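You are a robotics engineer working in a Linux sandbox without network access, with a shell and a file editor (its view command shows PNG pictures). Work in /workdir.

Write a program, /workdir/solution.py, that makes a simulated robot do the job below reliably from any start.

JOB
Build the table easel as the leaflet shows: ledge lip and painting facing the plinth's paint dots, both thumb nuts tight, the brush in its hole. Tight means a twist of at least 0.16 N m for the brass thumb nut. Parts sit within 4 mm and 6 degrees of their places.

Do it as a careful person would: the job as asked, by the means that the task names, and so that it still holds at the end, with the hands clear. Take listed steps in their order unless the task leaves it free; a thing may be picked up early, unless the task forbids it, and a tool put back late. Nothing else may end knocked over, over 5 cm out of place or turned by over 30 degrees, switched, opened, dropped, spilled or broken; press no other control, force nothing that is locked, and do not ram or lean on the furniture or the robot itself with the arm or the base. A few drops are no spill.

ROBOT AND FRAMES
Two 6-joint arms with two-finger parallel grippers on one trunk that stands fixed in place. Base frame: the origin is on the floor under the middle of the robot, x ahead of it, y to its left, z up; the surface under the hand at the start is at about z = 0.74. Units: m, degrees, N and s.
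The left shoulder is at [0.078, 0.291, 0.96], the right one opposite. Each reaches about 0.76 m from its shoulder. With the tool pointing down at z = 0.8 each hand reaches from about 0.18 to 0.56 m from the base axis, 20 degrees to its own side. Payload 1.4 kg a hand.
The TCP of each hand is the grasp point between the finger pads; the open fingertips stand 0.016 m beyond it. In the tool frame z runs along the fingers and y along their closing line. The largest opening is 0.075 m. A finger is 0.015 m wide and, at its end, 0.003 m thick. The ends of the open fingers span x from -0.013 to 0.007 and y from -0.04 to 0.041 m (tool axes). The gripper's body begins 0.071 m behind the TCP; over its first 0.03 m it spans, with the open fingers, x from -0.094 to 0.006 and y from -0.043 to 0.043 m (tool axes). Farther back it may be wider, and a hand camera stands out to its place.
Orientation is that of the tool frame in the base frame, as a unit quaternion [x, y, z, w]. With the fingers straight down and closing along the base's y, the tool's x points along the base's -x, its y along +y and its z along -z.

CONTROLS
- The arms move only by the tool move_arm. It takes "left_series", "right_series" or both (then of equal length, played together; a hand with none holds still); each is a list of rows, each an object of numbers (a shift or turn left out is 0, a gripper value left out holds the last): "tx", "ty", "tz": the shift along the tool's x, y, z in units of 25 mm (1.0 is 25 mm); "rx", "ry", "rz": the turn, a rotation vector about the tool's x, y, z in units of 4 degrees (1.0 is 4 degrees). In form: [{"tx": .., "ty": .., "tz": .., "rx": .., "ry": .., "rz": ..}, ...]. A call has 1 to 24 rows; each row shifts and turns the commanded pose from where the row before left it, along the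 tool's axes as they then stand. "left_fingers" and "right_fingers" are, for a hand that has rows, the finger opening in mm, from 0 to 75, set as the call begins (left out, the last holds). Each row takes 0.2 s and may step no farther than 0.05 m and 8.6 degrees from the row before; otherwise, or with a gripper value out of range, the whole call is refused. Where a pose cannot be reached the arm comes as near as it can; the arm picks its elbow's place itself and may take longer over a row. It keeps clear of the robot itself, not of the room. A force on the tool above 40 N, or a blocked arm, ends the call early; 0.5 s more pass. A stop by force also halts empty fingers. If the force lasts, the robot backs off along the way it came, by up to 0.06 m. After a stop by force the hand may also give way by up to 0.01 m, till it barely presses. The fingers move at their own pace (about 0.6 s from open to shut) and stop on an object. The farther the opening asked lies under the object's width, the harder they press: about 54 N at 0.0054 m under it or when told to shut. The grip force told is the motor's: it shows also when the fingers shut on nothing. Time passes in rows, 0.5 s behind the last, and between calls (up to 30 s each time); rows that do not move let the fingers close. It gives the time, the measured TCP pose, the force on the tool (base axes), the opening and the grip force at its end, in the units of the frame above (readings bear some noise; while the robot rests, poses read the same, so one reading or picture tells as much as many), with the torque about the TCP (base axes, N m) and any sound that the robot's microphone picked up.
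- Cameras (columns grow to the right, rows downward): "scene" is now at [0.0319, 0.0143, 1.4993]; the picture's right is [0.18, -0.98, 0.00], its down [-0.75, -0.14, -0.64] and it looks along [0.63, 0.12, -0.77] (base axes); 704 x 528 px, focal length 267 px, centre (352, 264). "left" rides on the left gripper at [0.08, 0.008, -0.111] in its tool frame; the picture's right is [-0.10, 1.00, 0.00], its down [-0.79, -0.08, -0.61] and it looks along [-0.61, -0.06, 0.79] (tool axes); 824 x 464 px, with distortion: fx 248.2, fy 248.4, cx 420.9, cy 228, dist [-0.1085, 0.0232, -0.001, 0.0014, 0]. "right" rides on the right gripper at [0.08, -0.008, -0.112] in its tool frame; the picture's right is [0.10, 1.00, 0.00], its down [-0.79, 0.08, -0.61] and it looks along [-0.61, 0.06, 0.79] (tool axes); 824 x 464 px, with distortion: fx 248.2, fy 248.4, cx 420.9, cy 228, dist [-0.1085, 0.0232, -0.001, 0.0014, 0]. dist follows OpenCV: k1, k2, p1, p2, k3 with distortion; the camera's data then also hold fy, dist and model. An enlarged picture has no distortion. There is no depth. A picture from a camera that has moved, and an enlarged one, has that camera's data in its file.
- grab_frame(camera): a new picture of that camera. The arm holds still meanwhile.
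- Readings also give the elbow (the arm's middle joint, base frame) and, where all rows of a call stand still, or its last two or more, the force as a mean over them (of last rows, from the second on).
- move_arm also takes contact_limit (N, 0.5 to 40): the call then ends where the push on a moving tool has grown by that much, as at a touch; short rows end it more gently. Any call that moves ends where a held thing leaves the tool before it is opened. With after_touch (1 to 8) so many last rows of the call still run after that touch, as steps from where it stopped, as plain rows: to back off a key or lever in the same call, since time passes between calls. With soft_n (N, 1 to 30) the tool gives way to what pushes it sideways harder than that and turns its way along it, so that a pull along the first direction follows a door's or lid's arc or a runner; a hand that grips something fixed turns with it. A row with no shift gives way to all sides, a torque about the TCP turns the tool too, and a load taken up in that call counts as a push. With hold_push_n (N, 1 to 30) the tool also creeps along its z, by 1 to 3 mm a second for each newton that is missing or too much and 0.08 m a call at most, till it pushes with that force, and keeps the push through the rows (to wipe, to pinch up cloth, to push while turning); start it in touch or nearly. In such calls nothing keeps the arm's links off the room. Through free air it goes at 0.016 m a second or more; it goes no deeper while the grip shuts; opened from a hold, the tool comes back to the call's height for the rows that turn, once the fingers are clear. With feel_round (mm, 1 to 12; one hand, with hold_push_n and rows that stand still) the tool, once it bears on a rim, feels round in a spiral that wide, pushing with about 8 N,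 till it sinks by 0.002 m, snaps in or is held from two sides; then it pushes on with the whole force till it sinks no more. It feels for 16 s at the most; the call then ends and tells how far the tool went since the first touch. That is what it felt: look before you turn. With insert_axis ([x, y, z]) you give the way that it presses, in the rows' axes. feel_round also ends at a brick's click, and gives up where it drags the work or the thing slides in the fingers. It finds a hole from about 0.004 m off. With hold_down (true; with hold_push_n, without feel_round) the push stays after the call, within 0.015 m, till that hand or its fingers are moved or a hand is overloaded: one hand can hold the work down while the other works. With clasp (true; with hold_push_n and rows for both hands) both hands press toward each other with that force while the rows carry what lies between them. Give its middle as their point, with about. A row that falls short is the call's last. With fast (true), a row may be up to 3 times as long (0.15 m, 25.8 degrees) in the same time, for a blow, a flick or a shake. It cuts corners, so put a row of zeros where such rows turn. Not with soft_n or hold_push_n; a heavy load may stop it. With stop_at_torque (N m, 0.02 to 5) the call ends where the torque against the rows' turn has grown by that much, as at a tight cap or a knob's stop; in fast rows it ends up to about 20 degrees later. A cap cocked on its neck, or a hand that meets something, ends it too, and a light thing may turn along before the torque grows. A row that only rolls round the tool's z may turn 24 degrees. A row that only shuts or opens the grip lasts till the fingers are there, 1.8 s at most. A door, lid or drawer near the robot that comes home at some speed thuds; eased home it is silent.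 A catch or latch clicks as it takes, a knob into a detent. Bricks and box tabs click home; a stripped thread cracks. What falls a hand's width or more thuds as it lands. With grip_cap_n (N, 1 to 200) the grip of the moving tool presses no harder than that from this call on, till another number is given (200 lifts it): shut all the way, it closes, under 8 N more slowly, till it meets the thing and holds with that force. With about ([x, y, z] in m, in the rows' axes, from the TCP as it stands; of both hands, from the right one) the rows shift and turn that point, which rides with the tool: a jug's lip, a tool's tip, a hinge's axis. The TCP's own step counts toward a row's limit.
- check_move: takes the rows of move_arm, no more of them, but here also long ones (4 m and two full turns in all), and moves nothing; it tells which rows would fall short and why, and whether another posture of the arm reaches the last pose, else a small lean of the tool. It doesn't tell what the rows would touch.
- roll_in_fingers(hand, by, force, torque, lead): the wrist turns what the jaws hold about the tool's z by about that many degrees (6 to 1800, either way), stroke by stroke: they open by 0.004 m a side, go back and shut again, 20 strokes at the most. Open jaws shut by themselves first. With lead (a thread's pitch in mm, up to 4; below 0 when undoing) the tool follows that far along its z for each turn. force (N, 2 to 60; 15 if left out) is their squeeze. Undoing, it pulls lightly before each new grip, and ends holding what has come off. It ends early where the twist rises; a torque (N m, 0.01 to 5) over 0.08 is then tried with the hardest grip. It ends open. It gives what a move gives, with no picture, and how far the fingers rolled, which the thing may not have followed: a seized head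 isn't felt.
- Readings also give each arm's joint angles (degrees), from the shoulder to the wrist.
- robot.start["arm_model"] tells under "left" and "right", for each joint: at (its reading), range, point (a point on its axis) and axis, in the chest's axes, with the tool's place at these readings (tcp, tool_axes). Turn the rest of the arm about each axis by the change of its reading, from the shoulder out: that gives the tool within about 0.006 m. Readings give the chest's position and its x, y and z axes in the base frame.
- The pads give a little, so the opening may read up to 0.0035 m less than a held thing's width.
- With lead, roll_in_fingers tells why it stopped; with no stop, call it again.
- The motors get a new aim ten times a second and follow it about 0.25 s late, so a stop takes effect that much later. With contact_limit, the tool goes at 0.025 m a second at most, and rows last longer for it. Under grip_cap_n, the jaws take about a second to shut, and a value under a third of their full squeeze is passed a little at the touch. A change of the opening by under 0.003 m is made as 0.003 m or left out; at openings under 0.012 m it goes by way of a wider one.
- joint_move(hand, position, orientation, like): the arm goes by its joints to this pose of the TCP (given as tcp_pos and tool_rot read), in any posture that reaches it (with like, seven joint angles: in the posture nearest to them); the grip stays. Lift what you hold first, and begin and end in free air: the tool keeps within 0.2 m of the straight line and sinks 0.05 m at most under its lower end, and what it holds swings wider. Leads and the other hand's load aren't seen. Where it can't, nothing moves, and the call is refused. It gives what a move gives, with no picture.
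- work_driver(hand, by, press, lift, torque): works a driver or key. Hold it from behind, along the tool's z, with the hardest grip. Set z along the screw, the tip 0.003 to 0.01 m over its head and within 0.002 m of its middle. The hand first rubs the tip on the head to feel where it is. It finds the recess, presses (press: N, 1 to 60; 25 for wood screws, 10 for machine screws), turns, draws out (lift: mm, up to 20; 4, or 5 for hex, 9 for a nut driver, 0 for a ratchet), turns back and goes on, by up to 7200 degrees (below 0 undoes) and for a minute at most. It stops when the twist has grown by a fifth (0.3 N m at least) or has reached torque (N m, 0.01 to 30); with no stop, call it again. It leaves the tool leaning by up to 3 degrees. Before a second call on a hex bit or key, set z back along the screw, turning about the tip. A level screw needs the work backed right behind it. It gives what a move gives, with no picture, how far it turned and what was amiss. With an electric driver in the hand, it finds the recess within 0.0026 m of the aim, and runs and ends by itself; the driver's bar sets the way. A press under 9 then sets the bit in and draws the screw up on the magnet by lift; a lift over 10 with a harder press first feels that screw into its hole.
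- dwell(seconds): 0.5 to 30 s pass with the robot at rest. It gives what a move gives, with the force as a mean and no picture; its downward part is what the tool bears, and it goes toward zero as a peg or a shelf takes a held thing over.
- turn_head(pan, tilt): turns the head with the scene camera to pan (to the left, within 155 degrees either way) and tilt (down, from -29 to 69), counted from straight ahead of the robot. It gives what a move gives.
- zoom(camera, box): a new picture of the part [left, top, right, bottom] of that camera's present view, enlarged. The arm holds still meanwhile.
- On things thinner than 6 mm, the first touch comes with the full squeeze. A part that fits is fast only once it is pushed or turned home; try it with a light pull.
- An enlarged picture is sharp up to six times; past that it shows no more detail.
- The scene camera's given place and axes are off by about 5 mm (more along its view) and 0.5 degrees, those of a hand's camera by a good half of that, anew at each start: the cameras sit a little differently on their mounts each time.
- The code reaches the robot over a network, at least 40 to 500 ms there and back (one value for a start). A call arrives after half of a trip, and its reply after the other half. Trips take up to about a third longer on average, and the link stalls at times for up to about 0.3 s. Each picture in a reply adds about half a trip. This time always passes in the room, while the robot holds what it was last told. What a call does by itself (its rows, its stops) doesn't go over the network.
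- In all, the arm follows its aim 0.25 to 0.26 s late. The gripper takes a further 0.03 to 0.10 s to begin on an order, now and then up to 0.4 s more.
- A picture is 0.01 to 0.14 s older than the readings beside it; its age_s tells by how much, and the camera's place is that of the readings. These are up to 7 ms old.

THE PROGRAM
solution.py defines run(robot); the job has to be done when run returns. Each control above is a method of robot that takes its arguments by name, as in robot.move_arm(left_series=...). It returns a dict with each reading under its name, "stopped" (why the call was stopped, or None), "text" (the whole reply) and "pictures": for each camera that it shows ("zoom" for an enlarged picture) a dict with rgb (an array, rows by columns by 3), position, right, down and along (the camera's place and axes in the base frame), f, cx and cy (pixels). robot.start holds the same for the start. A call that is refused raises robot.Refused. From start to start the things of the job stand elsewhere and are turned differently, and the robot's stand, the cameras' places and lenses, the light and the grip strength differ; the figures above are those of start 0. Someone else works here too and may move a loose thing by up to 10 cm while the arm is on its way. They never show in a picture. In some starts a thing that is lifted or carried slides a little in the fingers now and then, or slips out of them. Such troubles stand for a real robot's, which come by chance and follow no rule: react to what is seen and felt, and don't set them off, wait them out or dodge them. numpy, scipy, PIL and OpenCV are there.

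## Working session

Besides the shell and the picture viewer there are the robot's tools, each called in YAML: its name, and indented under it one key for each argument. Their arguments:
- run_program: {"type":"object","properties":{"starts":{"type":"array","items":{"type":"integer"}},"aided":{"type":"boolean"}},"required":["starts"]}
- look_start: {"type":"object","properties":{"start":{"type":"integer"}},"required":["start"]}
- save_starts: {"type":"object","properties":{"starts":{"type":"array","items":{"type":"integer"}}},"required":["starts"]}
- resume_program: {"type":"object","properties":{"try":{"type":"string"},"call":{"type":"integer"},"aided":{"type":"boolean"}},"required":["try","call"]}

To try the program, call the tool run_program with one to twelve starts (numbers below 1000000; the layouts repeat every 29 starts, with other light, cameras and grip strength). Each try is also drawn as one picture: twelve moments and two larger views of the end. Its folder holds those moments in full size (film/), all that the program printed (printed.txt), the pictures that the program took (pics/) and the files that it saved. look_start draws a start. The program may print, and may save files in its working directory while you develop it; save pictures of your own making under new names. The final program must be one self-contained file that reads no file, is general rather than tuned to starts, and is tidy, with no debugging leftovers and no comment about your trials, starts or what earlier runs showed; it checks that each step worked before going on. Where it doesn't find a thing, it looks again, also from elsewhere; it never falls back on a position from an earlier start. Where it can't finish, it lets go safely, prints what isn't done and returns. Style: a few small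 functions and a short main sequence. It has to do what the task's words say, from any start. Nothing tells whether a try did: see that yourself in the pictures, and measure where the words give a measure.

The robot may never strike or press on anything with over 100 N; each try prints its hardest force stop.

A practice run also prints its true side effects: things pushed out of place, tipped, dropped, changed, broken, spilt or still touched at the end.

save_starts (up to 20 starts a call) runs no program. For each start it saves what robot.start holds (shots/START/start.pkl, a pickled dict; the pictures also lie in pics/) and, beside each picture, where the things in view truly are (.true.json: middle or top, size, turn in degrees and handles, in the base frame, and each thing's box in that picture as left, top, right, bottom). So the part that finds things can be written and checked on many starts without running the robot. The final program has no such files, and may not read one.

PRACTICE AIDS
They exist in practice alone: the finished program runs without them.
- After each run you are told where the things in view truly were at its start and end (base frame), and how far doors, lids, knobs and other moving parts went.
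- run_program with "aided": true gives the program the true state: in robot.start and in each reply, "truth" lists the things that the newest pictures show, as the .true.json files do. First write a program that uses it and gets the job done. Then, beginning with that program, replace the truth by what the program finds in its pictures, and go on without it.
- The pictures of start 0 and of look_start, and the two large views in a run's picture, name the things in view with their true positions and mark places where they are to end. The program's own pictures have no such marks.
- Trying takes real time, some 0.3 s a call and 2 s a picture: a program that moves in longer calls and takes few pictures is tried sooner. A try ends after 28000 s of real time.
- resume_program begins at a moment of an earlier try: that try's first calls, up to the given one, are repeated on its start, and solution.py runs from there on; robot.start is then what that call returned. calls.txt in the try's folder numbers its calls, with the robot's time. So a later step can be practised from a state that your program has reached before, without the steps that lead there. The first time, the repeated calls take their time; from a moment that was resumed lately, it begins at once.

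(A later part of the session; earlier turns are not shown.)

```bash
cd /workdir && cat src/i_fit.py src/j_job.py
```

```text
# ---------------------------------------------------------------- fitting a part

class Fitter(Handler):
    takers, rim = (), 0  # the fitted things that the part in hand is to go into or over, and the height where it meets them

    def waggle(self, thing, degrees):
        """Allows for the play of the uprights in the plinth, with which the whole easel sways."""
        if thing is self.plinth:
            return thing.loosen(degrees * NUDGED)
        foot = inv(shift(*thing.seat[:2, 3], -10)) @ thing.base
        sways = untwist(inv(foot) @ np.array([turn('x', degrees), turn('y', degrees)]) @ foot)
        belief.fade(thing.slots, 1, sways.T @ sways)
        thing.loosen(degrees * np.array([0.7, 0.7, 0.3, 0.3 + (thing.kind != 'upright'), 0.3, 0.7]))

    def meet(self, thing, seat, kind):
        """Takes the things of this kind as those that the part is to meet next."""
        self.takers = [t for t in self.things if t.kind == kind
                       and (t is self.plinth or t.seat is not None and abs(t.seat[1, 3] - seat[1, 3]) < 100)]
        self.rim = seat[2, 3] + thing.shape.low[2] + FITTINGS[thing.kind].mouths[kind]
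        for taker in self.takers:
            if taker.parent:
                self.waggle(taker.put(self.plinth.pose() @ taker.seat, [0.7, 0.7, 0.7, 0.3, 0.3, 0.5], self.plinth), 1)

    def goal(self, seat):
        """The seat in the base frame, moved to where the things that take the part are seen to stand."""
        ends = [(t, np.array([[POST_X, y, self.rim]])) for t in self.takers for y in (-POST_Y, POST_Y)
                if t.parent and max(abs(y - t.seat[1, 3]), abs(y - seat[1, 3])) < 100]
        if ends:
            moved = np.vstack([apply(t.own() @ inv(t.seat), end) - end for t, end in ends])
            seat = shift(*moved.mean(0)[:2]) @ seat @ turn('z', np.degrees((moved[0, 0] - moved[-1, 0]) / (2 * POST_Y)))
        return self.plinth.pose() @ seat

    def off(self, thing, seat):
        """How far the thing's foot lies off where it would be on its seat."""
        return ((thing.pose() - self.goal(seat)) @ shift(z=thing.shape.low[2]))[:3, 3]

    def inspect(self, thing, seat):
        """Looks at the thing and at what takes it, with every camera that has it in view. Counts the sightings."""
        foot = apply(thing.pose(), thing.shape.points[thing.shape.points[:, 2] < thing.shape.low[2] + 50])
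        around, views = np.vstack([foot + [0, 0, -25], foot + [30, 30, 0], foot - [30, 30, 0]]), []
        for camera in [arm.camera for arm in sorted(self.arms, key=lambda arm: arm.held is None)] + [self.head]:
            lens, T = self.lenses[camera.kind], inv(camera.pose()) @ thing.pose()
            if sight_test(lens, camera, thing.shape, self.screens(thing))(T, thing.shape.points).mean() > 0.12:
                whole = [apply(thing.pose(), thing.shape.points)] * (thing.parent is camera.parent)
                views.append(self.look(camera, points=np.vstack([around] + whole)))
        for taker in self.takers:
            self.waggle(taker, 0.3)
            for view in views:
                self.observe(taker, view)
        if thing.seat is not None:
            return sum([self.observe(thing, view) for view in views])
        for size in (0.06, 1):
            thing.loosen(size * SLID)
            sightings = sum([self.observe(thing, view) for view in views])
            if sightings >= min(len(views), 2):
                break
        return sightings

    def line_up(self, arm, seat, height):
        """Brings the held part to rest at a height above its seat, till it is seen to be right over it."""
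        thing = arm.held
        for _ in range(3):
            tool = shift(z=height) @ self.goal(seat) @ inv(thing.own())
            if norm((tool - arm.pose())[:3, 3]) > 5:
                arm.line(shift(z=4) @ tool, 8)
            arm.settle(tool, tip=thing.own() @ shift(z=thing.shape.low[2]))
            self.inspect(thing, seat)
            if norm(self.off(thing, seat)[:2]) < 1:
                break

    def carry(self, arm, seat, lowest):
        """Brings the held part over its seat, and the other hand's camera beside it."""
        thing, fitting = arm.held, FITTINGS[arm.held.kind]
        above, low = (shift(z=z) @ self.goal(seat) @ inv(thing.own()) for z in (fitting.depth + 15, lowest))
        self.go(arm, arm.joints(above))
        self.check_grip(arm)
        foot = apply(thing.pose(), some(thing.shape.points[thing.shape.points[:, 2] < thing.shape.low[2] + 3], 8))
        sides = apply(thing.pose(), 1.04 * some(thing.shape.points[thing.shape.points[:, 2] < thing.shape.low[2] + 40], 24))
        self.watch(self.other(arm), np.vstack([foot - [0, 0, 5], foot - [0, 0, 12], sides]), arm.camera.pose()[:3, 3],
                   arm.bodies(arm.joints(low)) * (fitting.depth > 40))

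    def press(self, arm, seat, height, force=0, sway=0):
        """Lowers the held part toward a height above its seat, pushing and circling. Gives the height it is at."""
        thing, now = arm.held, self.off(arm.held, seat)[2]
        part = np.linspace(0, 1, 13 if sway else int(abs(now - height) / 3) + 3)[1:]
        x, y = sway * abs(np.sin(np.pi * part)) ** 0.5 * [np.cos(4 * np.pi * part), np.sin(4 * np.pi * part)]
        poses = shift(x, y, now + part * (height - now)) @ self.goal(seat)
        arm.trace(arm.joints(poses @ inv(thing.own())), (0, 0, -force), thing.own() @ shift(z=thing.shape.low[2]))
        return self.off(thing, seat)[2]

    def enter(self, arm, seat, mouth, free):
        """Gets the held part past a rim. If it hangs free, it is first lined up by sight; where it catches, it is
        moved in circles, and then lifted and tried at places round about."""
        def dips(x, y):
            if x or y or not free:
                self.press(arm, shift(x, y) @ seat, mouth + 7)
            return self.press(arm, shift(x, y) @ seat, mouth - 8) < inside

        thing, inside = arm.held, max(mouth - 5, 2.5)
        for radius in (0, 0, 1.8, 3.2, 0, 2.4):
            if free:
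                self.line_up(arm, seat, mouth + 5)
            if not any(dips(*offset) for offset in circle(0, 0, radius, 1 + int(2.5 * radius))):
                self.press(arm, seat, mouth - 8, 1, 3 + radius / 2)
            self.inspect(thing, seat)
            if self.off(thing, seat)[2] < inside:
                return
        raise Trouble(f'the {thing.kind} does not go in')

    def lower(self, arm, seat, height):
        """Slides the held part down to a height above its seat, shaking it where it binds."""
        now, stalls = self.off(arm.held, seat)[2], 0
        while now > height + 2 + stalls:
            aim = max(now - (8 if stalls else 15), height - 2)
            before, now = now, self.press(arm, seat, aim, 2 * stalls, 2 * (stalls > 0))
            stalls = stalls + 1 if now > before - 4 else 0
            if stalls > 1 and now < FITTINGS[arm.held.kind].slide / 2:
                return
            if stalls > 3:
                raise Trouble(f'the {arm.held.kind} binds')

    def confirm(self, arm, thing):
        """Makes sure that the thing is on its seat."""
        self.takers = ()
        for again in range(3):
            if again:
                self.park(self.other(arm))
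                self.watch(arm, apply(thing.pose(), some(thing.shape.points, 16)))
                self.waggle(thing, 1)
            if self.inspect(thing, thing.seat):
                return
        thing.lose()
        raise Trouble(f'the {thing.kind} is not on its seat')

    def insert(self, arm, seat):
        """Puts the held part on its seat; where the grasp does not allow that, sets it down for a new one."""
        thing, fitting = arm.held, FITTINGS[arm.held.kind]
        cost, turned, lowest = (values[0] for values in place_costs(
            arm, thing.kind, self.plinth.pose() @ seat, inv(thing.own())[None], self.bodies(thing, *self.arms), -2))
        if np.isinf(cost):
            return self.set_down(arm, seat)
        seat = seat @ turned
        (kind, mouth), *later = fitting.mouths.items()
        self.meet(thing, seat, kind)
        self.carry(arm, seat, lowest)
        self.inspect(thing, seat)
        try:
            if fitting.depth > mouth + 10:
                arm.settle(shift(z=fitting.depth + 8) @ self.goal(seat) @ inv(thing.own()), 2)
            self.enter(arm, seat, mouth, True)
            for kind, mouth in later:
                self.meet(thing, seat, kind)
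                self.inspect(thing, seat)
                self.lower(arm, seat, mouth + 6)
                self.enter(arm, seat, mouth, False)
            if fitting.slide:
                self.takers = ()
            self.lower(arm, seat, lowest)
        except Trouble:
            if self.holds(arm):
                arm.line(shift(z=fitting.depth + 12 - self.off(thing, seat)[2]) @ arm.pose(), 5)
                raise
        self.release(arm).put(self.goal(seat), [0.5, 0.5, 1, 0.7, 0.7, 1], self.plinth).seat = seat
        self.withdraw(arm)
        self.confirm(arm, thing)


# ---------------------------------------------------------------- the steps of the job

TIGHT = 0.3  # N m beyond the friction of a free nut
NUT_HEIGHT = 178.0


class Builder(Fitter):
    fast = ()  # the nuts that are tight

    def clear_lane(self):
        """Moves parts away that lie where the plinth is to be drawn."""
        T = self.plinth.pose()
        lane = shift(np.linspace(WORK_X - T[0, 3] - 12, 0, 4)) @ T
        hook = T @ shift(45)
        for thing in [t for t in self.parts if t.known and t.seat is None]:
            ahead = (inv(T) @ thing.pose())[0, 3] < 60
            blocking = clearance([(self.plinth.shape, lane if ahead else hook[None])], [(thing.shape, thing.pose())])
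            if blocking.min() < 2 and (ahead or abs(thing.pose()[1, 3] - T[1, 3]) < 70):
                self.set_down(self.pick(thing), keep_free=[(self.plinth.shape, P) for P in [*lane, hook]])

    def draw_plinth(self):
        """Hooks the open fingertips behind the plinth and draws it near."""
        def hook(x):
            edge = shift(x, self.plinth.pose()[1, 3], TABLE + 26) @ shift(70)
            return edge @ pointing(0, tilts) @ shift(-7, 0, 16 / np.cos(np.radians(tilts)) - 16)

        self.mind_plinth()
        if self.plinth.pose()[0, 3] < WORK_X + 18:
            return
        self.clear_lane()
        tilts = np.arange(5.0, 55, 5)
        start, end = hook(self.plinth.pose()[0, 3] + 12), hook(WORK_X)
        fixed = self.bodies(self.plinth, *self.arms)
        costs = np.array([strain(arm, [shift(z=45) @ start, start, end], 75, fixed) + tilts / 15 for arm in self.arms])
        side, best = np.unravel_index(costs.argmin(), costs.shape)
        if np.isinf(costs.min()):
            raise Trouble('the plinth is out of reach')
        arm = self.arms[side]
        self.park(self.other(arm))
        arm.fingers(75)
        self.go(arm, arm.joints(shift(z=45) @ start[best]))
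        if not self.see(self.plinth, arm.camera):
            raise Trouble('the plinth was not where it had been')
        arm.line(hook(self.plinth.pose()[0, 3] + 12)[best], 8)
        before = arm.pose()
        arm.trace(arm.joints(between(before, end[best], 20)), np.outer(np.minimum(np.arange(20) / 4, 1), [-8, 0, -5]))
        self.plinth.put(shift(arm.pose()[0, 3] - before[0, 3] + 12) @ self.plinth.pose(), [8, 8, 0, 0, 0, 5])
        arm.line(shift(15) @ arm.pose())
        arm.line(shift(z=45) @ arm.pose())
        self.see(self.plinth, arm.camera)
        self.park(arm)
        self.mind_plinth()
        if self.plinth.pose()[0, 3] > WORK_X + 18:
            raise Trouble('the plinth did not come near enough')

    def next_part(self, kind):
        """The part and the seat to go on with, paired so that the other seat can be served too."""
        parts = [t for t in self.parts if t.kind == kind]
        loose = [t if t.known else self.locate(t) for t in parts if t.seat is None]
        seats = [seat for seat in FITTINGS[kind].seats
                 if not any(t.seat is not None and abs(t.seat[1, 3] - seat[1, 3]) < 1 for t in parts)]
        if len(loose) == 1:
            return loose[0], seats[0]
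        costs = np.array([[min(self.choose(t, seat)[0], 30) for seat in seats] for t in loose])
        pairs = [(0, 0), (1, 1)] if np.trace(costs) < np.trace(costs[::-1]) else [(0, 1), (1, 0)]
        part, seat = min(pairs, key=lambda pair: costs[pair])
        return loose[part], seats[seat]

    def fit(self, kind, count=1):
        """Fits parts of this kind till so many are on their seats."""
        for _ in range(4):
            if sum(t.kind == kind and t.seat is not None for t in self.parts) >= count:
                return
            thing, seat = self.next_part(kind)
            arm = self.pick(thing, seat)
            self.mind_plinth()
            self.insert(arm, seat)
        raise Trouble(f'no grasp brings the {kind} to its seat')

    def plan_strokes(self, centre):
        """The arm, the tilt and the widest run of falling headings at which a hand can turn a nut."""
        plans, headings = [], np.arange(270, -271, -7.5)
        for arm, tilt in itertools.product(self.arms, (13, 18, 8)):
            tools = centre @ pointing(headings, tilt) @ shift(z=-11)
            usable = np.isfinite(strain(arm, [shift(z=-7) @ tools, shift(z=12) @ tools], 42, [])).tolist()
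            runs = [list(run) for ok, run in itertools.groupby(range(len(headings)), usable.__getitem__) if ok]
            if runs:
                run = max(runs, key=len)
                run = run[max(0, len(run) - 23) // 2:][:23]
                plans.append((len(run) - abs(tilt - 13) / 2, arm, tilt, headings[run]))
        if not plans or max(plan[0] for plan in plans) < 4:
            raise Trouble('the nut is out of reach')
        return max(plans, key=lambda plan: plan[0])[1:]

    def stroke(self, arm, grip, headings, readings):
        """Turns the gripped nut, by small steps once it resists. Notes the torques, and tells whether it is tight."""
        heading = headings[0]
        while heading > headings[-1] + 1:
            free = np.median(readings)
            if min(readings[-2:]) > free + TIGHT:
                return True
            aim = headings[-1] if max(readings[-2:]) < free + 0.09 else heading - 3
            path = np.linspace(heading, aim, int((heading - aim) / 7.6) + 3)[1:]
            arm.trace(arm.joints(grip(path)), (0, 0, -1), **{'stop_at_torque': 0.15} if heading - aim > 3 else {})
            stopped = arm.reply['stopped']
            heading = path[abs(arm.joints(grip(path)) - arm.q).max(1).argmin()] if stopped else aim
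            readings.append(free + 0.15 if stopped else arm.torque())
        return False

    def tighten(self, nut):
        """Screws the nut down, half a turn at a time, till it is tight."""
        def grip(heading):
            return shift(z=sunk) @ centre @ pointing(heading, tilt) @ shift(z=-11)

        self.mind_plinth()
        centre, sunk = shift(*nut.pose()[:3, 3]) @ shift(z=2.5), 0
        arm, tilt, headings = self.plan_strokes(centre)
        self.park(self.other(arm))
        arm.fingers(44)
        self.go(arm, arm.joints(shift(z=12) @ grip(headings[0])[0]))
        self.see(nut, arm.camera)
        centre = shift(*(nut.pose() + self.plinth.pose() @ nut.seat)[:2, 3] / 2, centre[2, 3])
        arm.line(grip(headings[0])[0], 4)
        readings, tight, floor = [0.06] * 40, False, self.plinth.pose()[2, 3] + NUT_HEIGHT + 2.5 - centre[2, 3]
        for _ in range(int(3600 / np.ptp(headings))):
            arm.settle(grip(headings[0])[0], 2.5, [1, 1, 1])
            arm.fingers(0)
            if not arm.grips(GRASPS['nut'].width):
                raise Trouble('the nut was not gripped')
            tight = self.stroke(arm, grip, headings, readings)
            arm.relax()
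            arm.fingers(44)
            if tight:
                break
            sunk = max(sunk - np.ptp(headings) / 360, min(floor, 0))
            arm.trace(arm.joints(grip(headings[::-1])))
        nut.seat = shift(*nut.seat[:2, 3], NUT_HEIGHT)
        nut.put(shift(z=floor - 2.5) @ centre, [2, 2, 1, 1, 1, 0], self.plinth)
        self.withdraw(arm)
        self.confirm(arm, nut)
        if not tight:
            raise Trouble('the nut does not become tight')

    def fasten(self, count):
        """Puts the next nut on its stud and tightens it."""
        self.fit('nut', count)
        self.tighten(next(t for t in self.parts if t.kind == 'nut' and t.seat is not None and t not in self.fast))
        self.fast = [t for t in self.parts if t.kind == 'nut' and t.seat is not None]

    def attempt(self, step, *arguments, tries=7):
        for again in range(tries):
            try:
                if again:
                    self.recover()
                return step(*arguments)
            except (Trouble, self.robot.Refused) as trouble:
                problem = trouble
        raise Trouble(problem)

    def clear_away(self):
        self.park(*self.arms)


def run(robot):
    job = Builder(robot)
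    steps = [('finding the parts', job.survey),
             ('calibrating the left arm', job.calibrate, job.arms[0]),
             ('calibrating the right arm', job.calibrate, job.arms[1]),
             ('drawing the plinth near', job.draw_plinth),
             ('first upright', job.fit, 'upright'), ('second upright', job.fit, 'upright', 2),
             ('first spacer', job.fit, 'spacer'), ('second spacer', job.fit, 'spacer', 2),
             ('ledge', job.fit, 'ledge'), ('canvas', job.fit, 'canvas'),
             ('clamp bar', job.fit, 'clamp bar'), ('top rail', job.fit, 'rail'),
             ('first nut', job.fasten, 1), ('second nut', job.fasten, 2),
             ('brush', job.fit, 'brush'), ('moving the hands away', job.clear_away)]
    for number, (name, *step) in enumerate(steps):
        try:
            job.attempt(*step)
        except Trouble as trouble:
            print(f'Stopped: {trouble}. Not done:', ', '.join(step[0] for step in steps[number:]))
            with contextlib.suppress(Trouble):
                job.attempt(job.recover, tries=2)
                job.attempt(job.clear_away, tries=2)
            return
    print('The easel is built.')
```

```bash
cd /workdir && cat src/z_debug.py; cat dev/lg; for s in 14 15 16 17 18 19 2 7 29 33 30 35; do echo "== $s"; grep -h TROUBLE runs/033_start$s/log.txt | cut -c1-170; done
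```

```text
# ======== DEBUG ========
import pickle, time, os, sys, traceback
np.set_printoptions(precision=1, suppress=True, linewidth=200, formatter={'float_kind': lambda v: '%.1f' % v})
LOG = open('log.txt', 'w', buffering=1); ST = dict(calls=0, t=0, pics=0, truth=None, n=0)
def log(*a): print('[%d %.0fs]' % (ST['calls'], ST['t']), *a, file=LOG)
class Spy:
    def __init__(s, r): s.r = r; s.start = r.start; s.Refused = r.Refused
    def __getattr__(s, n):
        def f(**k):
            out = getattr(s.r, n)(**k); ST['calls'] += 1; ST['t'] = out.get('time_s', ST['t'])
            if ST['t'] > ST.get('limit', 2150): raise TimeoutError
            if out.get('pictures'): ST['pic'] = list(out['pictures'].values())[0]; ST['truth'] = out.get('truth')
            odd = {a: b for a, b in out.items() if not a.startswith(('left_', 'right_', 'chest', 'head', 'left joints', 'right joints')) and a not in ('text', 'time_s', 'pictures', 'truth', 'stopped') and n == 'move_arm'}
            if odd or out.get('stopped'): log('   REPLY', n, str(out.get('stopped'))[:90], {a: b for a, b in odd.items() if not a.startswith('stopped')}, [(h, out[h + '_joint angles'], out[h + '_ft_force']) for h in ('left', 'right') if h + '_series' in k and 'torque grew' not in str(out.get('stopped'))])
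            return out
        return f
_vi = View.__init__
def _v(self, picture, camera):
    _vi(self, picture, camera); self.im = picture['rgb'].copy(); ST['pics'] += 1; self.no = ST['pics']; self.pic = picture
View.__init__ = _v
_sg = sighting
def sighting(view, thing, T, cov, bodies):
    out = _sg(view, thing, T, cov, bodies); ST.setdefault('sg', []).append((out, view, T, bodies)); return out
def _draw(view, thing, T, bodies, col):
    e = thing.shape.edges[showing(thing.shape.edges, T)]; e = e[sight_test(view, view.camera, thing.shape, bodies)(T, e[:, 0])]
    for x, y in view.pixels(apply(T, e[:, 0])): cv2.circle(view.im, (int(x * 16), int(y * 16)), 12, col, -1, cv2.LINE_AA, 4)
    cv2.imwrite('v%03d.jpg' % view.no, view.im[..., ::-1])
def _data(view, thing, out, bodies):
    here = inv(view.camera.pose())
    with open('fits.pkl', 'ab') as f: pickle.dump((view.no, thing.kind, view.camera.kind, out, {k: v for k, v in view.pic.items() if k != 'rgb'}, view.camera.parent.q if view.camera.parent else None, thing.parent is not None and thing.parent is view.camera.parent, view.camera.pose(), thing.pose()), f)
_ob = Bench.observe
def _o(self, thing, view, *a, **k):
    ST['sg'] = []; before = thing.pose(); ok = _ob(self, thing, view, *a, **k)
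    out, _, T, bodies = max(ST['sg'], key=lambda s: s[0][0]); d = untwist(inv(T) @ out[1])
    d = np.r_[before[:3, :3] @ d[:3], before[:3, :3] @ d[3:]]
    log('  obs', thing.kind, view.camera.kind, 'v%d' % view.no, 'OK' if ok else 'FAIL', '%.2f' % out[0], d, '->', thing.pose()[:3, 3])
    if not ok: _draw(view, thing, T, bodies, (0, 255, 255))
    _draw(view, thing, out[1], bodies, (255, 0, 255) if ok else (255, 0, 0)); _data(view, thing, out, bodies); return ok
Bench.observe = _o
_se = search
def search(thing, views, centre, reach, bodies, *a, **k):
    ST['sg'] = []; sc = _se(thing, views, centre, reach, bodies, *a, **k)
    log('  search', thing.kind, views[0].camera.kind, 'v%d' % views[0].no, '%.2f' % sc, untwist(thing.pose()) if thing.known else None)
    if thing.known:
        for v in views: _draw(v, thing, inv(v.camera.pose()) @ thing.pose(), bodies, (255, 0, 255))
    return sc
_st = Arm.settle
def _s(self, T, *a, **k):
    c = ST['calls']; r = _st(self, T, *a, **k); log('  settle', ST['calls'] - c, (self.pose() - T)[:3, 3], untwist(inv(T) @ self.pose())[3:], 'droop', self.droop); return r
Arm.settle = _s
_tr = Arm.trace
def _t(self, path, force=(0, 0, 0), *a, **k):
    q0 = self.q
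    try: return _tr(self, path, force, *a, **k)
    finally:
        with open('moves.pkl', 'ab') as f: pickle.dump(dict(call=ST['calls'], t=ST['t'], arm=self.name, q0=q0, path=np.float32(path[-4:]), aim=joint_angles(self.side, self.aim), q=self.q, droop=self.droop, force=np.abs(force).max(), held=self.held and self.held.kind, by=[f.name for f in traceback.extract_stack()[-4:-1]], ft=self.reply[self.name + '_ft_force'], stop=self.reply.get('stopped'), x=belief.x[self.slots]), f)
Arm.trace = _t
_pr = Builder.press
def _p(self, arm, seat, *a, **k):
    r = _pr(self, arm, seat, *a, **k); t = arm.held
    log('  press', np.array(a[:3]), k, '->', self.off(t, seat), untwist(inv(self.goal(seat)) @ t.pose())[3:], arm.reply[arm.name + '_ft_force']); return r
Builder.press = _p
_in = Builder.inspect
def _i(self, t, seat):
    r = _in(self, t, seat); log('  inspect', t.kind, r, self.off(t, seat), untwist(inv(self.goal(seat)) @ t.pose())[3:]); return r
Builder.inspect = _i
def _wrap(cls, name, before=None, after=None):
    f = getattr(cls, name)
    def g(self, *a, **k):
        if before: before(self, *a, **k)
        r = f(self, *a, **k)
        if after: after(self, r, *a, **k)
        return r
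    setattr(cls, name, g)
_wrap(Builder, 'choose', after=lambda s, r, t, seat=None, T=None: T is None and log('  choose', t.kind, t.pose()[:3, 3], None if seat is None else seat[1, 3], '%.1f' % r[0], r[1].name, 'tilt %d skew %d' % (180 - lean(GRASPS[t.kind].held[r[2]]), GRASPS[t.kind].skew[r[2]])))
_wrap(Builder, 'pick', after=lambda s, r, t, *a, **k: log('PICKED', t.kind, r.name, 'w %.1f' % r.width(), untwist(inv(t.own()))[:3]))
_wrap(Builder, 'set_down', lambda s, a, *b, **k: ST.update(sd=a.held), lambda s, r, *a, **k: log('SETDOWN', ST['sd'].kind, untwist(ST['sd'].pose())))
_wrap(Builder, 'confirm', after=lambda s, r, a, t: log('SEATED', t.kind, t.own()[:3, 3], untwist(inv(t.seat) @ t.own())))
_wrap(Builder, 'watch', after=lambda s, r, a, *b, **k: log('  watch', a.name, r, a.camera.pose()[:3, 3]))
_wrap(Builder, 'plan_strokes', after=lambda s, r, c: log('STROKES', r[0].name, r[1], r[2][[0, -1]]))
_wrap(Builder, 'stroke', lambda s, a, g, h, rd: ST.update(n=len(rd), e=(a.pose() - g(h[0])[0])[:3, 3]), lambda s, r, a, g, h, rd: log('  stroke', r, ST['e'], (a.pose() - g(h[0])[0])[:3, 3], ' '.join('%.2f' % v for v in rd[ST['n']:])))
_wrap(Builder, 'calibrate', after=lambda s, r, a: log('CAL', a.name, belief.x[a.slots][:18], s.plinth.pose()[:3, 3]))
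_wrap(Builder, 'draw_plinth', after=lambda s, r: log('PLINTH', untwist(s.plinth.pose())))
_at = Builder.attempt
def _a(self, step, *a, **k):
    ST['step'] = ST.get('step', -1) + 1
    if ST['step'] < ST.get('skip', 0): return
    if ST['step'] > ST.get('last', 99): return
    if ST['step']: save(self, 's%d' % ST['step'])
    log('STEP', ST['step'], step.__name__, [x for x in a if not isinstance(x, Arm)], 'cpu %d' % time.process_time())
    return _at(self, step, *a, **k)
Builder.attempt = _a
def _ti(self, *a):
    Exception.__init__(self, *a); log('TROUBLE', *a, [f.name for f in traceback.extract_stack()[-7:-1] if f.name not in ('g', '_a')]); ST.setdefault('troubles', []).append(str(a[0])[:50])
Trouble.__init__ = _ti
def main(robot, state=None, last=99):
    global Builder
    robot = Spy(robot); ST['last'] = last
    if state:
        b = restore(Builder, robot, state); ST['skip'] = int(state.split('/s')[-1].split('.')[0]); Builder = lambda robot: b
    try: _run(robot)
    except TimeoutError: print('TIMEOUT at step', ST['step'])
    except Exception: log(traceback.format_exc()); print('EXC')
    log('END cpu %d' % time.process_time()); print(len(ST.get('troubles', [])), 'troubles')
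_run = run
def save(bench, name):
    th = lambda t: None if t is None else t.name if isinstance(t, Arm) else bench.things.index(t)
    S = dict(x=belief.x, P=belief.P, things=[(t.kind, t.slots, t.base, th(t.parent), {k: v for k, v in vars(t).items() if k not in ('kind', 'slots', 'base', 'parent', 'shape')}) for t in bench.things], head=(bench.head.slots, bench.head.base), lenses={k: vars(v) for k, v in bench.lenses.items()},
             arms=[{**{k: v for k, v in vars(a).items() if k not in ('robot', 'camera', 'held')}, 'cam': (a.camera.slots, a.camera.base), 'held': th(a.held)} for a in bench.arms], calls=ST['calls'],
             extra={k: v for k, v in vars(bench).items() if isinstance(v, (np.ndarray, float, int))}, fast=[th(t) for t in bench.fast])
    pickle.dump(S, open(name + '.state', 'wb')); log('SAVED', name) if name[0] != 's' else 0
def restore(cls, robot, path):
    S = pickle.load(open(path, 'rb')); b = cls.__new__(cls); b.robot = robot; belief.x, belief.P = S['x'], S['P']; ST['calls'] = S['calls']; vars(b).update(S['extra'])
    def mk(kind, slots, base, parent=None):
        t = Thing.__new__(Thing); t.kind, t.shape, t.slots, t.base, t.parent = kind, SHAPES.get(kind), slots, base, parent; t.seat = None; return t
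    b.things = [mk(*t[:3]) for t in S['things']]; b.head = mk('scene', *S['head']); b.arms = []; b.lenses = {}
    for k, v in S['lenses'].items(): b.lenses[k] = Lens.__new__(Lens); vars(b.lenses[k]).update(v)
    for d in S['arms']:
        a = Arm.__new__(Arm); vars(a).update(d); a.robot = robot; a.camera = mk(a.name, *d['cam'], a); a.held = None if d['held'] is None else b.things[d['held']]; b.arms.append(a)
    for t, d in zip(b.things, S['things']): t.parent = None if d[3] is None else b.arms[d[3] == 'right'] if isinstance(d[3], str) else b.things[d[3]]; vars(t).update(d[4])
    b.plinth, b.parts = b.things[0], b.things[2:2 + len(PARTS)]
    b.room = next(t for t in b.things if t.kind == 'room'); belief.table_front = b.room.pose()[0, 3] - 235; b.fast = [b.things[i] for i in S['fast']]
    return b
#!/bin/bash
# compact log: lg RUN [pattern to drop]
f=$(ls -d /workdir/runs/$1* | head -1)/log.txt; grep -v "obs.* OK \|${2:-zzzz}" $f | cut -c1-170
== 14
[451 834s] TROUBLE the clamp bar binds ['run', 'attempt', 'fit', 'insert', 'lower']
[604 1066s] TROUBLE the nut was not where it had been ['attempt', 'fasten', 'fit', 'pick']
== 15
== 16
[556 827s] TROUBLE the rail does not go in ['run', 'attempt', 'fit', 'insert', 'enter']
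== 17
[152 268s] TROUBLE the spacer was not where it had been ['run', 'attempt', 'fit', 'pick']
== 18
[261 506s] TROUBLE the upright does not go in ['run', 'attempt', 'fit', 'insert', 'enter']
[453 847s] TROUBLE the upright does not go in ['run', 'attempt', 'fit', 'insert', 'enter']
[646 1175s] TROUBLE the upright does not go in ['run', 'attempt', 'fit', 'insert', 'enter']
[690 1266s] TROUBLE out of reach of the right arm ['insert', 'enter', 'line_up', '_s', 'settle', 'joints']
[896 1629s] TROUBLE the upright does not go in ['run', 'attempt', 'fit', 'insert', 'enter']
[1060 1919s] TROUBLE the upright does not go in ['run', 'attempt', 'fit', 'insert', 'enter']
== 19
[289 498s] TROUBLE the spacer is not on its seat ['attempt', 'fit', 'insert', 'confirm']
[307 534s] TROUBLE the spacer was not gripped ['run', 'attempt', 'fit', 'pick']
[312 543s] TROUBLE the spacer was not where it had been ['run', 'attempt', 'fit', 'pick']
[315 550s] TROUBLE the right arm is out of reach, approached as far as the arm can ['go', 'follow', '_t', 'trace', 'send', 'call']
[316 551s] TROUBLE the right arm is out of reach, approached as far as the arm can ['withdraw', 'follow', '_t', 'trace', 'send', 'call']
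[317 552s] TROUBLE the right arm is out of reach, approached as far as the arm can ['withdraw', 'follow', '_t', 'trace', 'send', 'call']
[318 553s] TROUBLE the right arm is out of reach, approached as far as the arm can ['withdraw', 'follow', '_t', 'trace', 'send', 'call']
[318 553s] TROUBLE the right arm is out of reach, approached as far as the arm can ['<module>', 'run', 'main', 'run', 'attempt']
[319 554s] TROUBLE the right arm is out of reach, approached as far as the arm can ['withdraw', 'follow', '_t', 'trace', 'send', 'call']
[320 555s] TROUBLE the right arm is out of reach, approached as far as the arm can ['withdraw', 'follow', '_t', 'trace', 'send', 'call']
[320 555s] TROUBLE the right arm is out of reach, approached as far as the arm can ['<module>', 'run', 'main', 'run', 'attempt']
== 2
[674 1372s] TROUBLE the nut was out of reach ['fasten', 'fit', 'pick', 'make_room', 'fetch']
[730 1490s] TROUBLE the nut was not gripped ['main', 'run', 'attempt', 'fasten', 'tighten']
== 7
[370 599s] TROUBLE the clamp bar was not where it had been ['run', 'attempt', 'fit', 'pick']
[429 670s] TROUBLE the rail was not where it had been ['run', 'attempt', 'fit', 'pick']
[585 876s] TROUBLE the rail does not go in ['run', 'attempt', 'fit', 'insert', 'enter']
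[629 950s] TROUBLE the rail binds ['run', 'attempt', 'fit', 'insert', 'lower']
[858 1359s] TROUBLE the nut was out of reach ['fasten', 'fit', 'pick', 'make_room', 'fetch']
[864 1364s] TROUBLE the nut was out of reach ['fasten', 'fit', 'pick', 'make_room', 'fetch']
[908 1442s] TROUBLE the nut was out of reach ['pick', 'pick', 'make_room', 'fetch']
[910 1448s] TROUBLE the nut was out of reach ['fasten', 'fit', 'pick', 'make_room', 'fetch']
[919 1462s] TROUBLE the nut was not where it had been ['attempt', 'fasten', 'fit', 'pick']
== 29
[37 100s] TROUBLE the left hand could not be calibrated ['main', 'run', 'attempt', 'calibrate']
[64 174s] TROUBLE the left hand could not be calibrated ['main', 'run', 'attempt', 'calibrate']
[93 249s] TROUBLE the left hand could not be calibrated ['main', 'run', 'attempt', 'calibrate']
[122 324s] TROUBLE the left hand could not be calibrated ['main', 'run', 'attempt', 'calibrate']
[150 396s] TROUBLE the left hand could not be calibrated ['main', 'run', 'attempt', 'calibrate']
[179 473s] TROUBLE the left hand could not be calibrated ['main', 'run', 'attempt', 'calibrate']
[207 547s] TROUBLE the left hand could not be calibrated ['main', 'run', 'attempt', 'calibrate']
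[207 547s] TROUBLE the left hand could not be calibrated ['<module>', 'run', 'main', 'run', 'attempt']
== 33
== 30
[441 730s] TROUBLE the clamp bar was not where it had been ['run', 'attempt', 'fit', 'pick']
[499 799s] TROUBLE the rail was not where it had been ['run', 'attempt', 'fit', 'pick']
[740 1238s] TROUBLE out of reach of the right arm ['fasten', 'fit', 'pick', 'line', 'joints']
[755 1262s] TROUBLE the right arm stopped in row 7 (right hand): the held thing left the tool; the commanded pose is now the measured one ['go', 'follow', '_t', 'trace', 
== 35
[496 710s] TROUBLE the nut was not found ['attempt', 'fasten', 'fit', 'pick', 'locate']
```

```bash
cd /workdir && head -70 runs/033_start29/log.txt | cut -c1-190
```

```text
[0 0s] STEP 0 survey [] cpu 1
[6 7s]   search plinth scene v1 0.99 [483.1 138.8 766.0 -0.0 0.0 -0.7]
[7 7s]   obs plinth scene v5 OK 0.90 [-0.0 -0.3 3.7 -0.1 -0.4 -0.1] -> [478.7 139.4 766.0]
[7 7s]   search canvas scene v1 0.85 [586.4 429.2 798.0 -0.3 -0.4 -0.9]
[7 7s]   search brush scene v1 0.76 [566.7 -246.8 815.5 0.0 -0.0 13.7]
[8 7s]   obs bar board scene v6 OK 0.64 [-0.3 0.7 0.3 -0.0 0.0 0.4] -> [586.4 429.4 740.0]
[8 7s]   obs upright board scene v6 OK 0.77 [-2.6 2.8 2.1 -0.2 0.1 -2.2] -> [565.9 -246.5 740.0]
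[8 7s]   obs leaflet scene v6 OK 0.64 [65.0 -50.2 2.1 0.4 0.1 -15.3] -> [836.6 86.4 740.0]
[8 7s]   search clamp bar scene v1 0.98 [440.5 430.7 763.6 -0.6 0.2 179.3]
[8 7s]   search ledge scene v1 0.85 [369.7 430.6 763.2 -0.2 3.8 -0.8]
[8 7s]   search rail scene v1 0.92 [510.6 429.9 760.8 -0.0 -1.3 -0.6]
[8 7s]   search upright scene v1 0.73 [368.9 -178.8 763.1 90.4 -2.2 -2.1]
[8 7s]   search upright scene v1 0.71 [428.5 -179.2 763.7 90.1 -2.3 -2.1]
[8 7s]   search spacer scene v1 0.98 [480.1 -174.5 759.5 1.9 -0.9 -165.9]
[8 7s]   search spacer scene v1 0.90 [302.6 163.3 751.5 -1.4 0.8 168.0]
[8 7s]   search nut scene v1 0.80 [602.2 -181.7 755.6 -5.7 -2.0 78.3]
[8 7s]   search nut scene v1 0.49 None
[8 7s] STEP 1 g [] cpu 17
[9 7s]   obs plinth scene v7 OK 0.89 [-0.1 0.7 0.1 -0.0 -0.1 -0.1] -> [478.7 138.9 766.0]
[14 36s]   obs plinth left v8 FAIL 0.24 [0.8 -2.3 7.4 -1.1 -0.8 1.1] -> [478.7 138.9 766.0]
[17 43s]   obs plinth left v9 FAIL 0.26 [-5.7 -10.5 6.2 -3.8 -1.8 0.7] -> [478.7 138.9 766.0]
[20 52s]   obs plinth left v10 FAIL 0.48 [-3.9 4.0 3.5 -1.4 -1.1 2.0] -> [478.7 138.9 766.0]
[23 60s]   obs plinth left v11 FAIL 0.48 [1.0 3.2 8.0 -0.8 -2.1 1.1] -> [478.7 138.9 766.0]
[26 67s]   obs plinth left v12 FAIL 0.46 [-6.4 -1.5 12.2 -1.6 -4.1 0.3] -> [478.7 138.9 766.0]
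[29 75s]   obs plinth left v13 FAIL 0.53 [-0.1 -1.6 1.8 -2.1 -1.3 1.2] -> [478.7 138.9 766.0]
[33 87s]   obs plinth left v14 FAIL 0.38 [-3.2 11.9 0.6 0.3 -1.4 1.5] -> [478.7 138.9 766.0]
[36 95s]   obs plinth left v15 FAIL 0.46 [-1.2 -3.5 8.3 -2.6 -1.1 0.7] -> [478.7 138.9 766.0]
[37 100s] TROUBLE the left hand could not be calibrated ['main', 'run', 'attempt', 'calibrate']
[38 100s]   obs plinth scene v16 OK 0.91 [-0.0 -0.0 0.1 -0.0 -0.0 -0.0] -> [478.7 138.9 766.0]
[42 110s]   obs plinth left v17 FAIL 0.38 [0.8 -1.6 12.5 -1.8 -2.0 0.2] -> [478.7 138.9 766.0]
[45 117s]   obs plinth left v18 FAIL 0.35 [0.5 -6.9 8.2 -2.2 -1.3 1.1] -> [478.7 138.9 766.0]
[48 126s]   obs plinth left v19 FAIL 0.25 [0.6 -24.6 0.8 -3.7 -1.1 -1.2] -> [478.7 138.9 766.0]
[51 134s]   obs plinth left v20 FAIL 0.34 [-0.4 13.4 -2.9 0.1 -1.1 1.4] -> [478.7 138.9 766.0]
[54 144s]   obs plinth left v21 OK 0.68 [-3.4 -5.5 10.1 -2.2 -0.7 1.2] -> [477.8 138.8 766.0]
[57 153s]   obs plinth left v22 FAIL 0.31 [0.8 -1.7 -6.6 -0.5 -0.9 -0.3] -> [477.8 138.8 766.0]
[60 160s]   obs plinth left v23 FAIL 0.33 [-4.0 0.7 -6.3 -0.3 1.2 0.5] -> [477.8 138.8 766.0]
[63 169s]   obs plinth left v24 FAIL 0.33 [1.3 5.2 -2.3 0.4 -0.8 -0.4] -> [477.8 138.8 766.0]
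[64 174s] TROUBLE the left hand could not be calibrated ['main', 'run', 'attempt', 'calibrate']
[65 174s]   obs plinth scene v25 OK 0.90 [-0.0 0.0 0.0 -0.0 -0.0 -0.0] -> [477.7 138.8 766.0]
[70 186s]   obs plinth left v26 FAIL 0.25 [-3.2 -11.0 5.2 -2.9 -1.7 1.7] -> [477.7 138.8 766.0]
[73 193s]   obs plinth left v27 FAIL 0.24 [-9.8 -3.0 -8.0 -0.3 0.2 1.1] -> [477.7 138.8 766.0]
[76 202s]   obs plinth left v28 FAIL 0.46 [3.8 -1.2 4.0 -2.4 -1.2 1.3] -> [477.7 138.8 766.0]
[79 209s]   obs plinth left v29 FAIL 0.54 [-0.8 10.7 8.0 -0.2 -1.1 0.1] -> [477.7 138.8 766.0]
[82 216s]   obs plinth left v30 FAIL 0.46 [-2.0 -4.4 8.8 -2.5 -1.0 0.7] -> [477.7 138.8 766.0]
[86 228s]   obs plinth left v31 FAIL 0.32 [-1.9 14.2 -4.7 0.3 -2.2 1.6] -> [477.7 138.8 766.0]
[89 236s]   obs plinth left v32 FAIL 0.53 [-7.4 7.7 3.7 0.2 -0.9 -0.5] -> [477.7 138.8 766.0]
[92 244s]   obs plinth left v33 FAIL 0.33 [1.5 -3.1 6.1 0.0 -1.9 1.2] -> [477.7 138.8 766.0]
[93 249s] TROUBLE the left hand could not be calibrated ['main', 'run', 'attempt', 'calibrate']
[94 249s]   obs plinth scene v34 OK 0.89 [-0.0 -0.0 0.0 -0.0 -0.0 -0.0] -> [477.7 138.8 766.0]
[99 260s]   obs plinth left v35 FAIL 0.46 [-4.5 -3.4 0.5 -2.3 -0.2 1.2] -> [477.7 138.8 766.0]
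[102 268s]   obs plinth left v36 FAIL 0.47 [-2.2 4.3 9.2 -1.3 -1.9 1.0] -> [477.7 138.8 766.0]
[105 275s]   obs plinth left v37 FAIL 0.38 [1.9 7.9 1.8 -0.7 -1.5 1.1] -> [477.7 138.8 766.0]
[108 283s]   obs plinth left v38 FAIL 0.32 [-3.0 -6.0 3.0 -2.9 -0.5 0.8] -> [477.7 138.8 766.0]
[111 291s]   obs plinth left v39 FAIL 0.36 [-0.3 1.2 10.1 -2.1 -1.4 0.6] -> [477.7 138.8 766.0]
[114 298s]   obs plinth left v40 FAIL 0.32 [3.5 -0.3 10.6 -1.9 -1.1 0.9] -> [477.7 138.8 766.0]
[117 306s]   obs plinth left v41 FAIL 0.30 [-5.2 -2.3 -1.5 -1.8 -0.7 1.5] -> [477.7 138.8 766.0]
[120 316s]   obs plinth left v42 FAIL 0.39 [-2.7 14.9 0.7 -0.2 -1.5 1.6] -> [477.7 138.8 766.0]
[122 324s] TROUBLE the left hand could not be calibrated ['main', 'run', 'attempt', 'calibrate']
[123 324s]   obs plinth scene v43 OK 0.90 [-0.0 -0.0 0.0 -0.0 -0.0 -0.0] -> [477.7 138.8 766.0]
[127 334s]   obs plinth left v44 FAIL 0.27 [-4.3 -5.8 10.5 -0.4 -3.9 0.8] -> [477.7 138.8 766.0]
[130 343s]   obs plinth left v45 FAIL 0.33 [3.4 9.4 8.0 0.1 -1.6 1.3] -> [477.7 138.8 766.0]
[133 350s]   obs plinth left v46 FAIL 0.38 [0.5 -3.2 3.2 -2.4 -1.1 0.9] -> [477.7 138.8 766.0]
[136 358s]   obs plinth left v47 FAIL 0.26 [-10.3 -7.2 -5.3 -3.0 -1.7 1.0] -> [477.7 138.8 766.0]
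[140 370s]   obs plinth left v48 FAIL 0.37 [0.0 11.7 1.8 0.2 -3.8 1.2] -> [477.7 138.8 766.0]
[143 377s]   obs plinth left v49 FAIL 0.37 [-2.2 8.5 7.2 1.3 -3.4 0.7] -> [477.7 138.8 766.0]
[146 384s]   obs plinth left v50 FAIL 0.35 [2.9 4.3 13.2 0.7 -5.7 1.1] -> [477.7 138.8 766.0]
[149 391s]   obs plinth left v51 FAIL 0.30 [0.8 -8.7 -1.0 -1.8 -1.5 1.9] -> [477.7 138.8 766.0]
[150 396s] TROUBLE the left hand could not be calibrated ['main', 'run', 'attempt', 'calibrate']
[151 396s]   obs plinth scene v52 OK 0.89 [-0.0 -0.0 0.0 -0.0 -0.0 -0.0] -> [477.7 138.8 766.0]
[156 408s]   obs plinth left v53 FAIL 0.29 [-7.7 -4.4 -0.4 -1.3 -1.2 1.2] -> [477.7 138.8 766.0]
```

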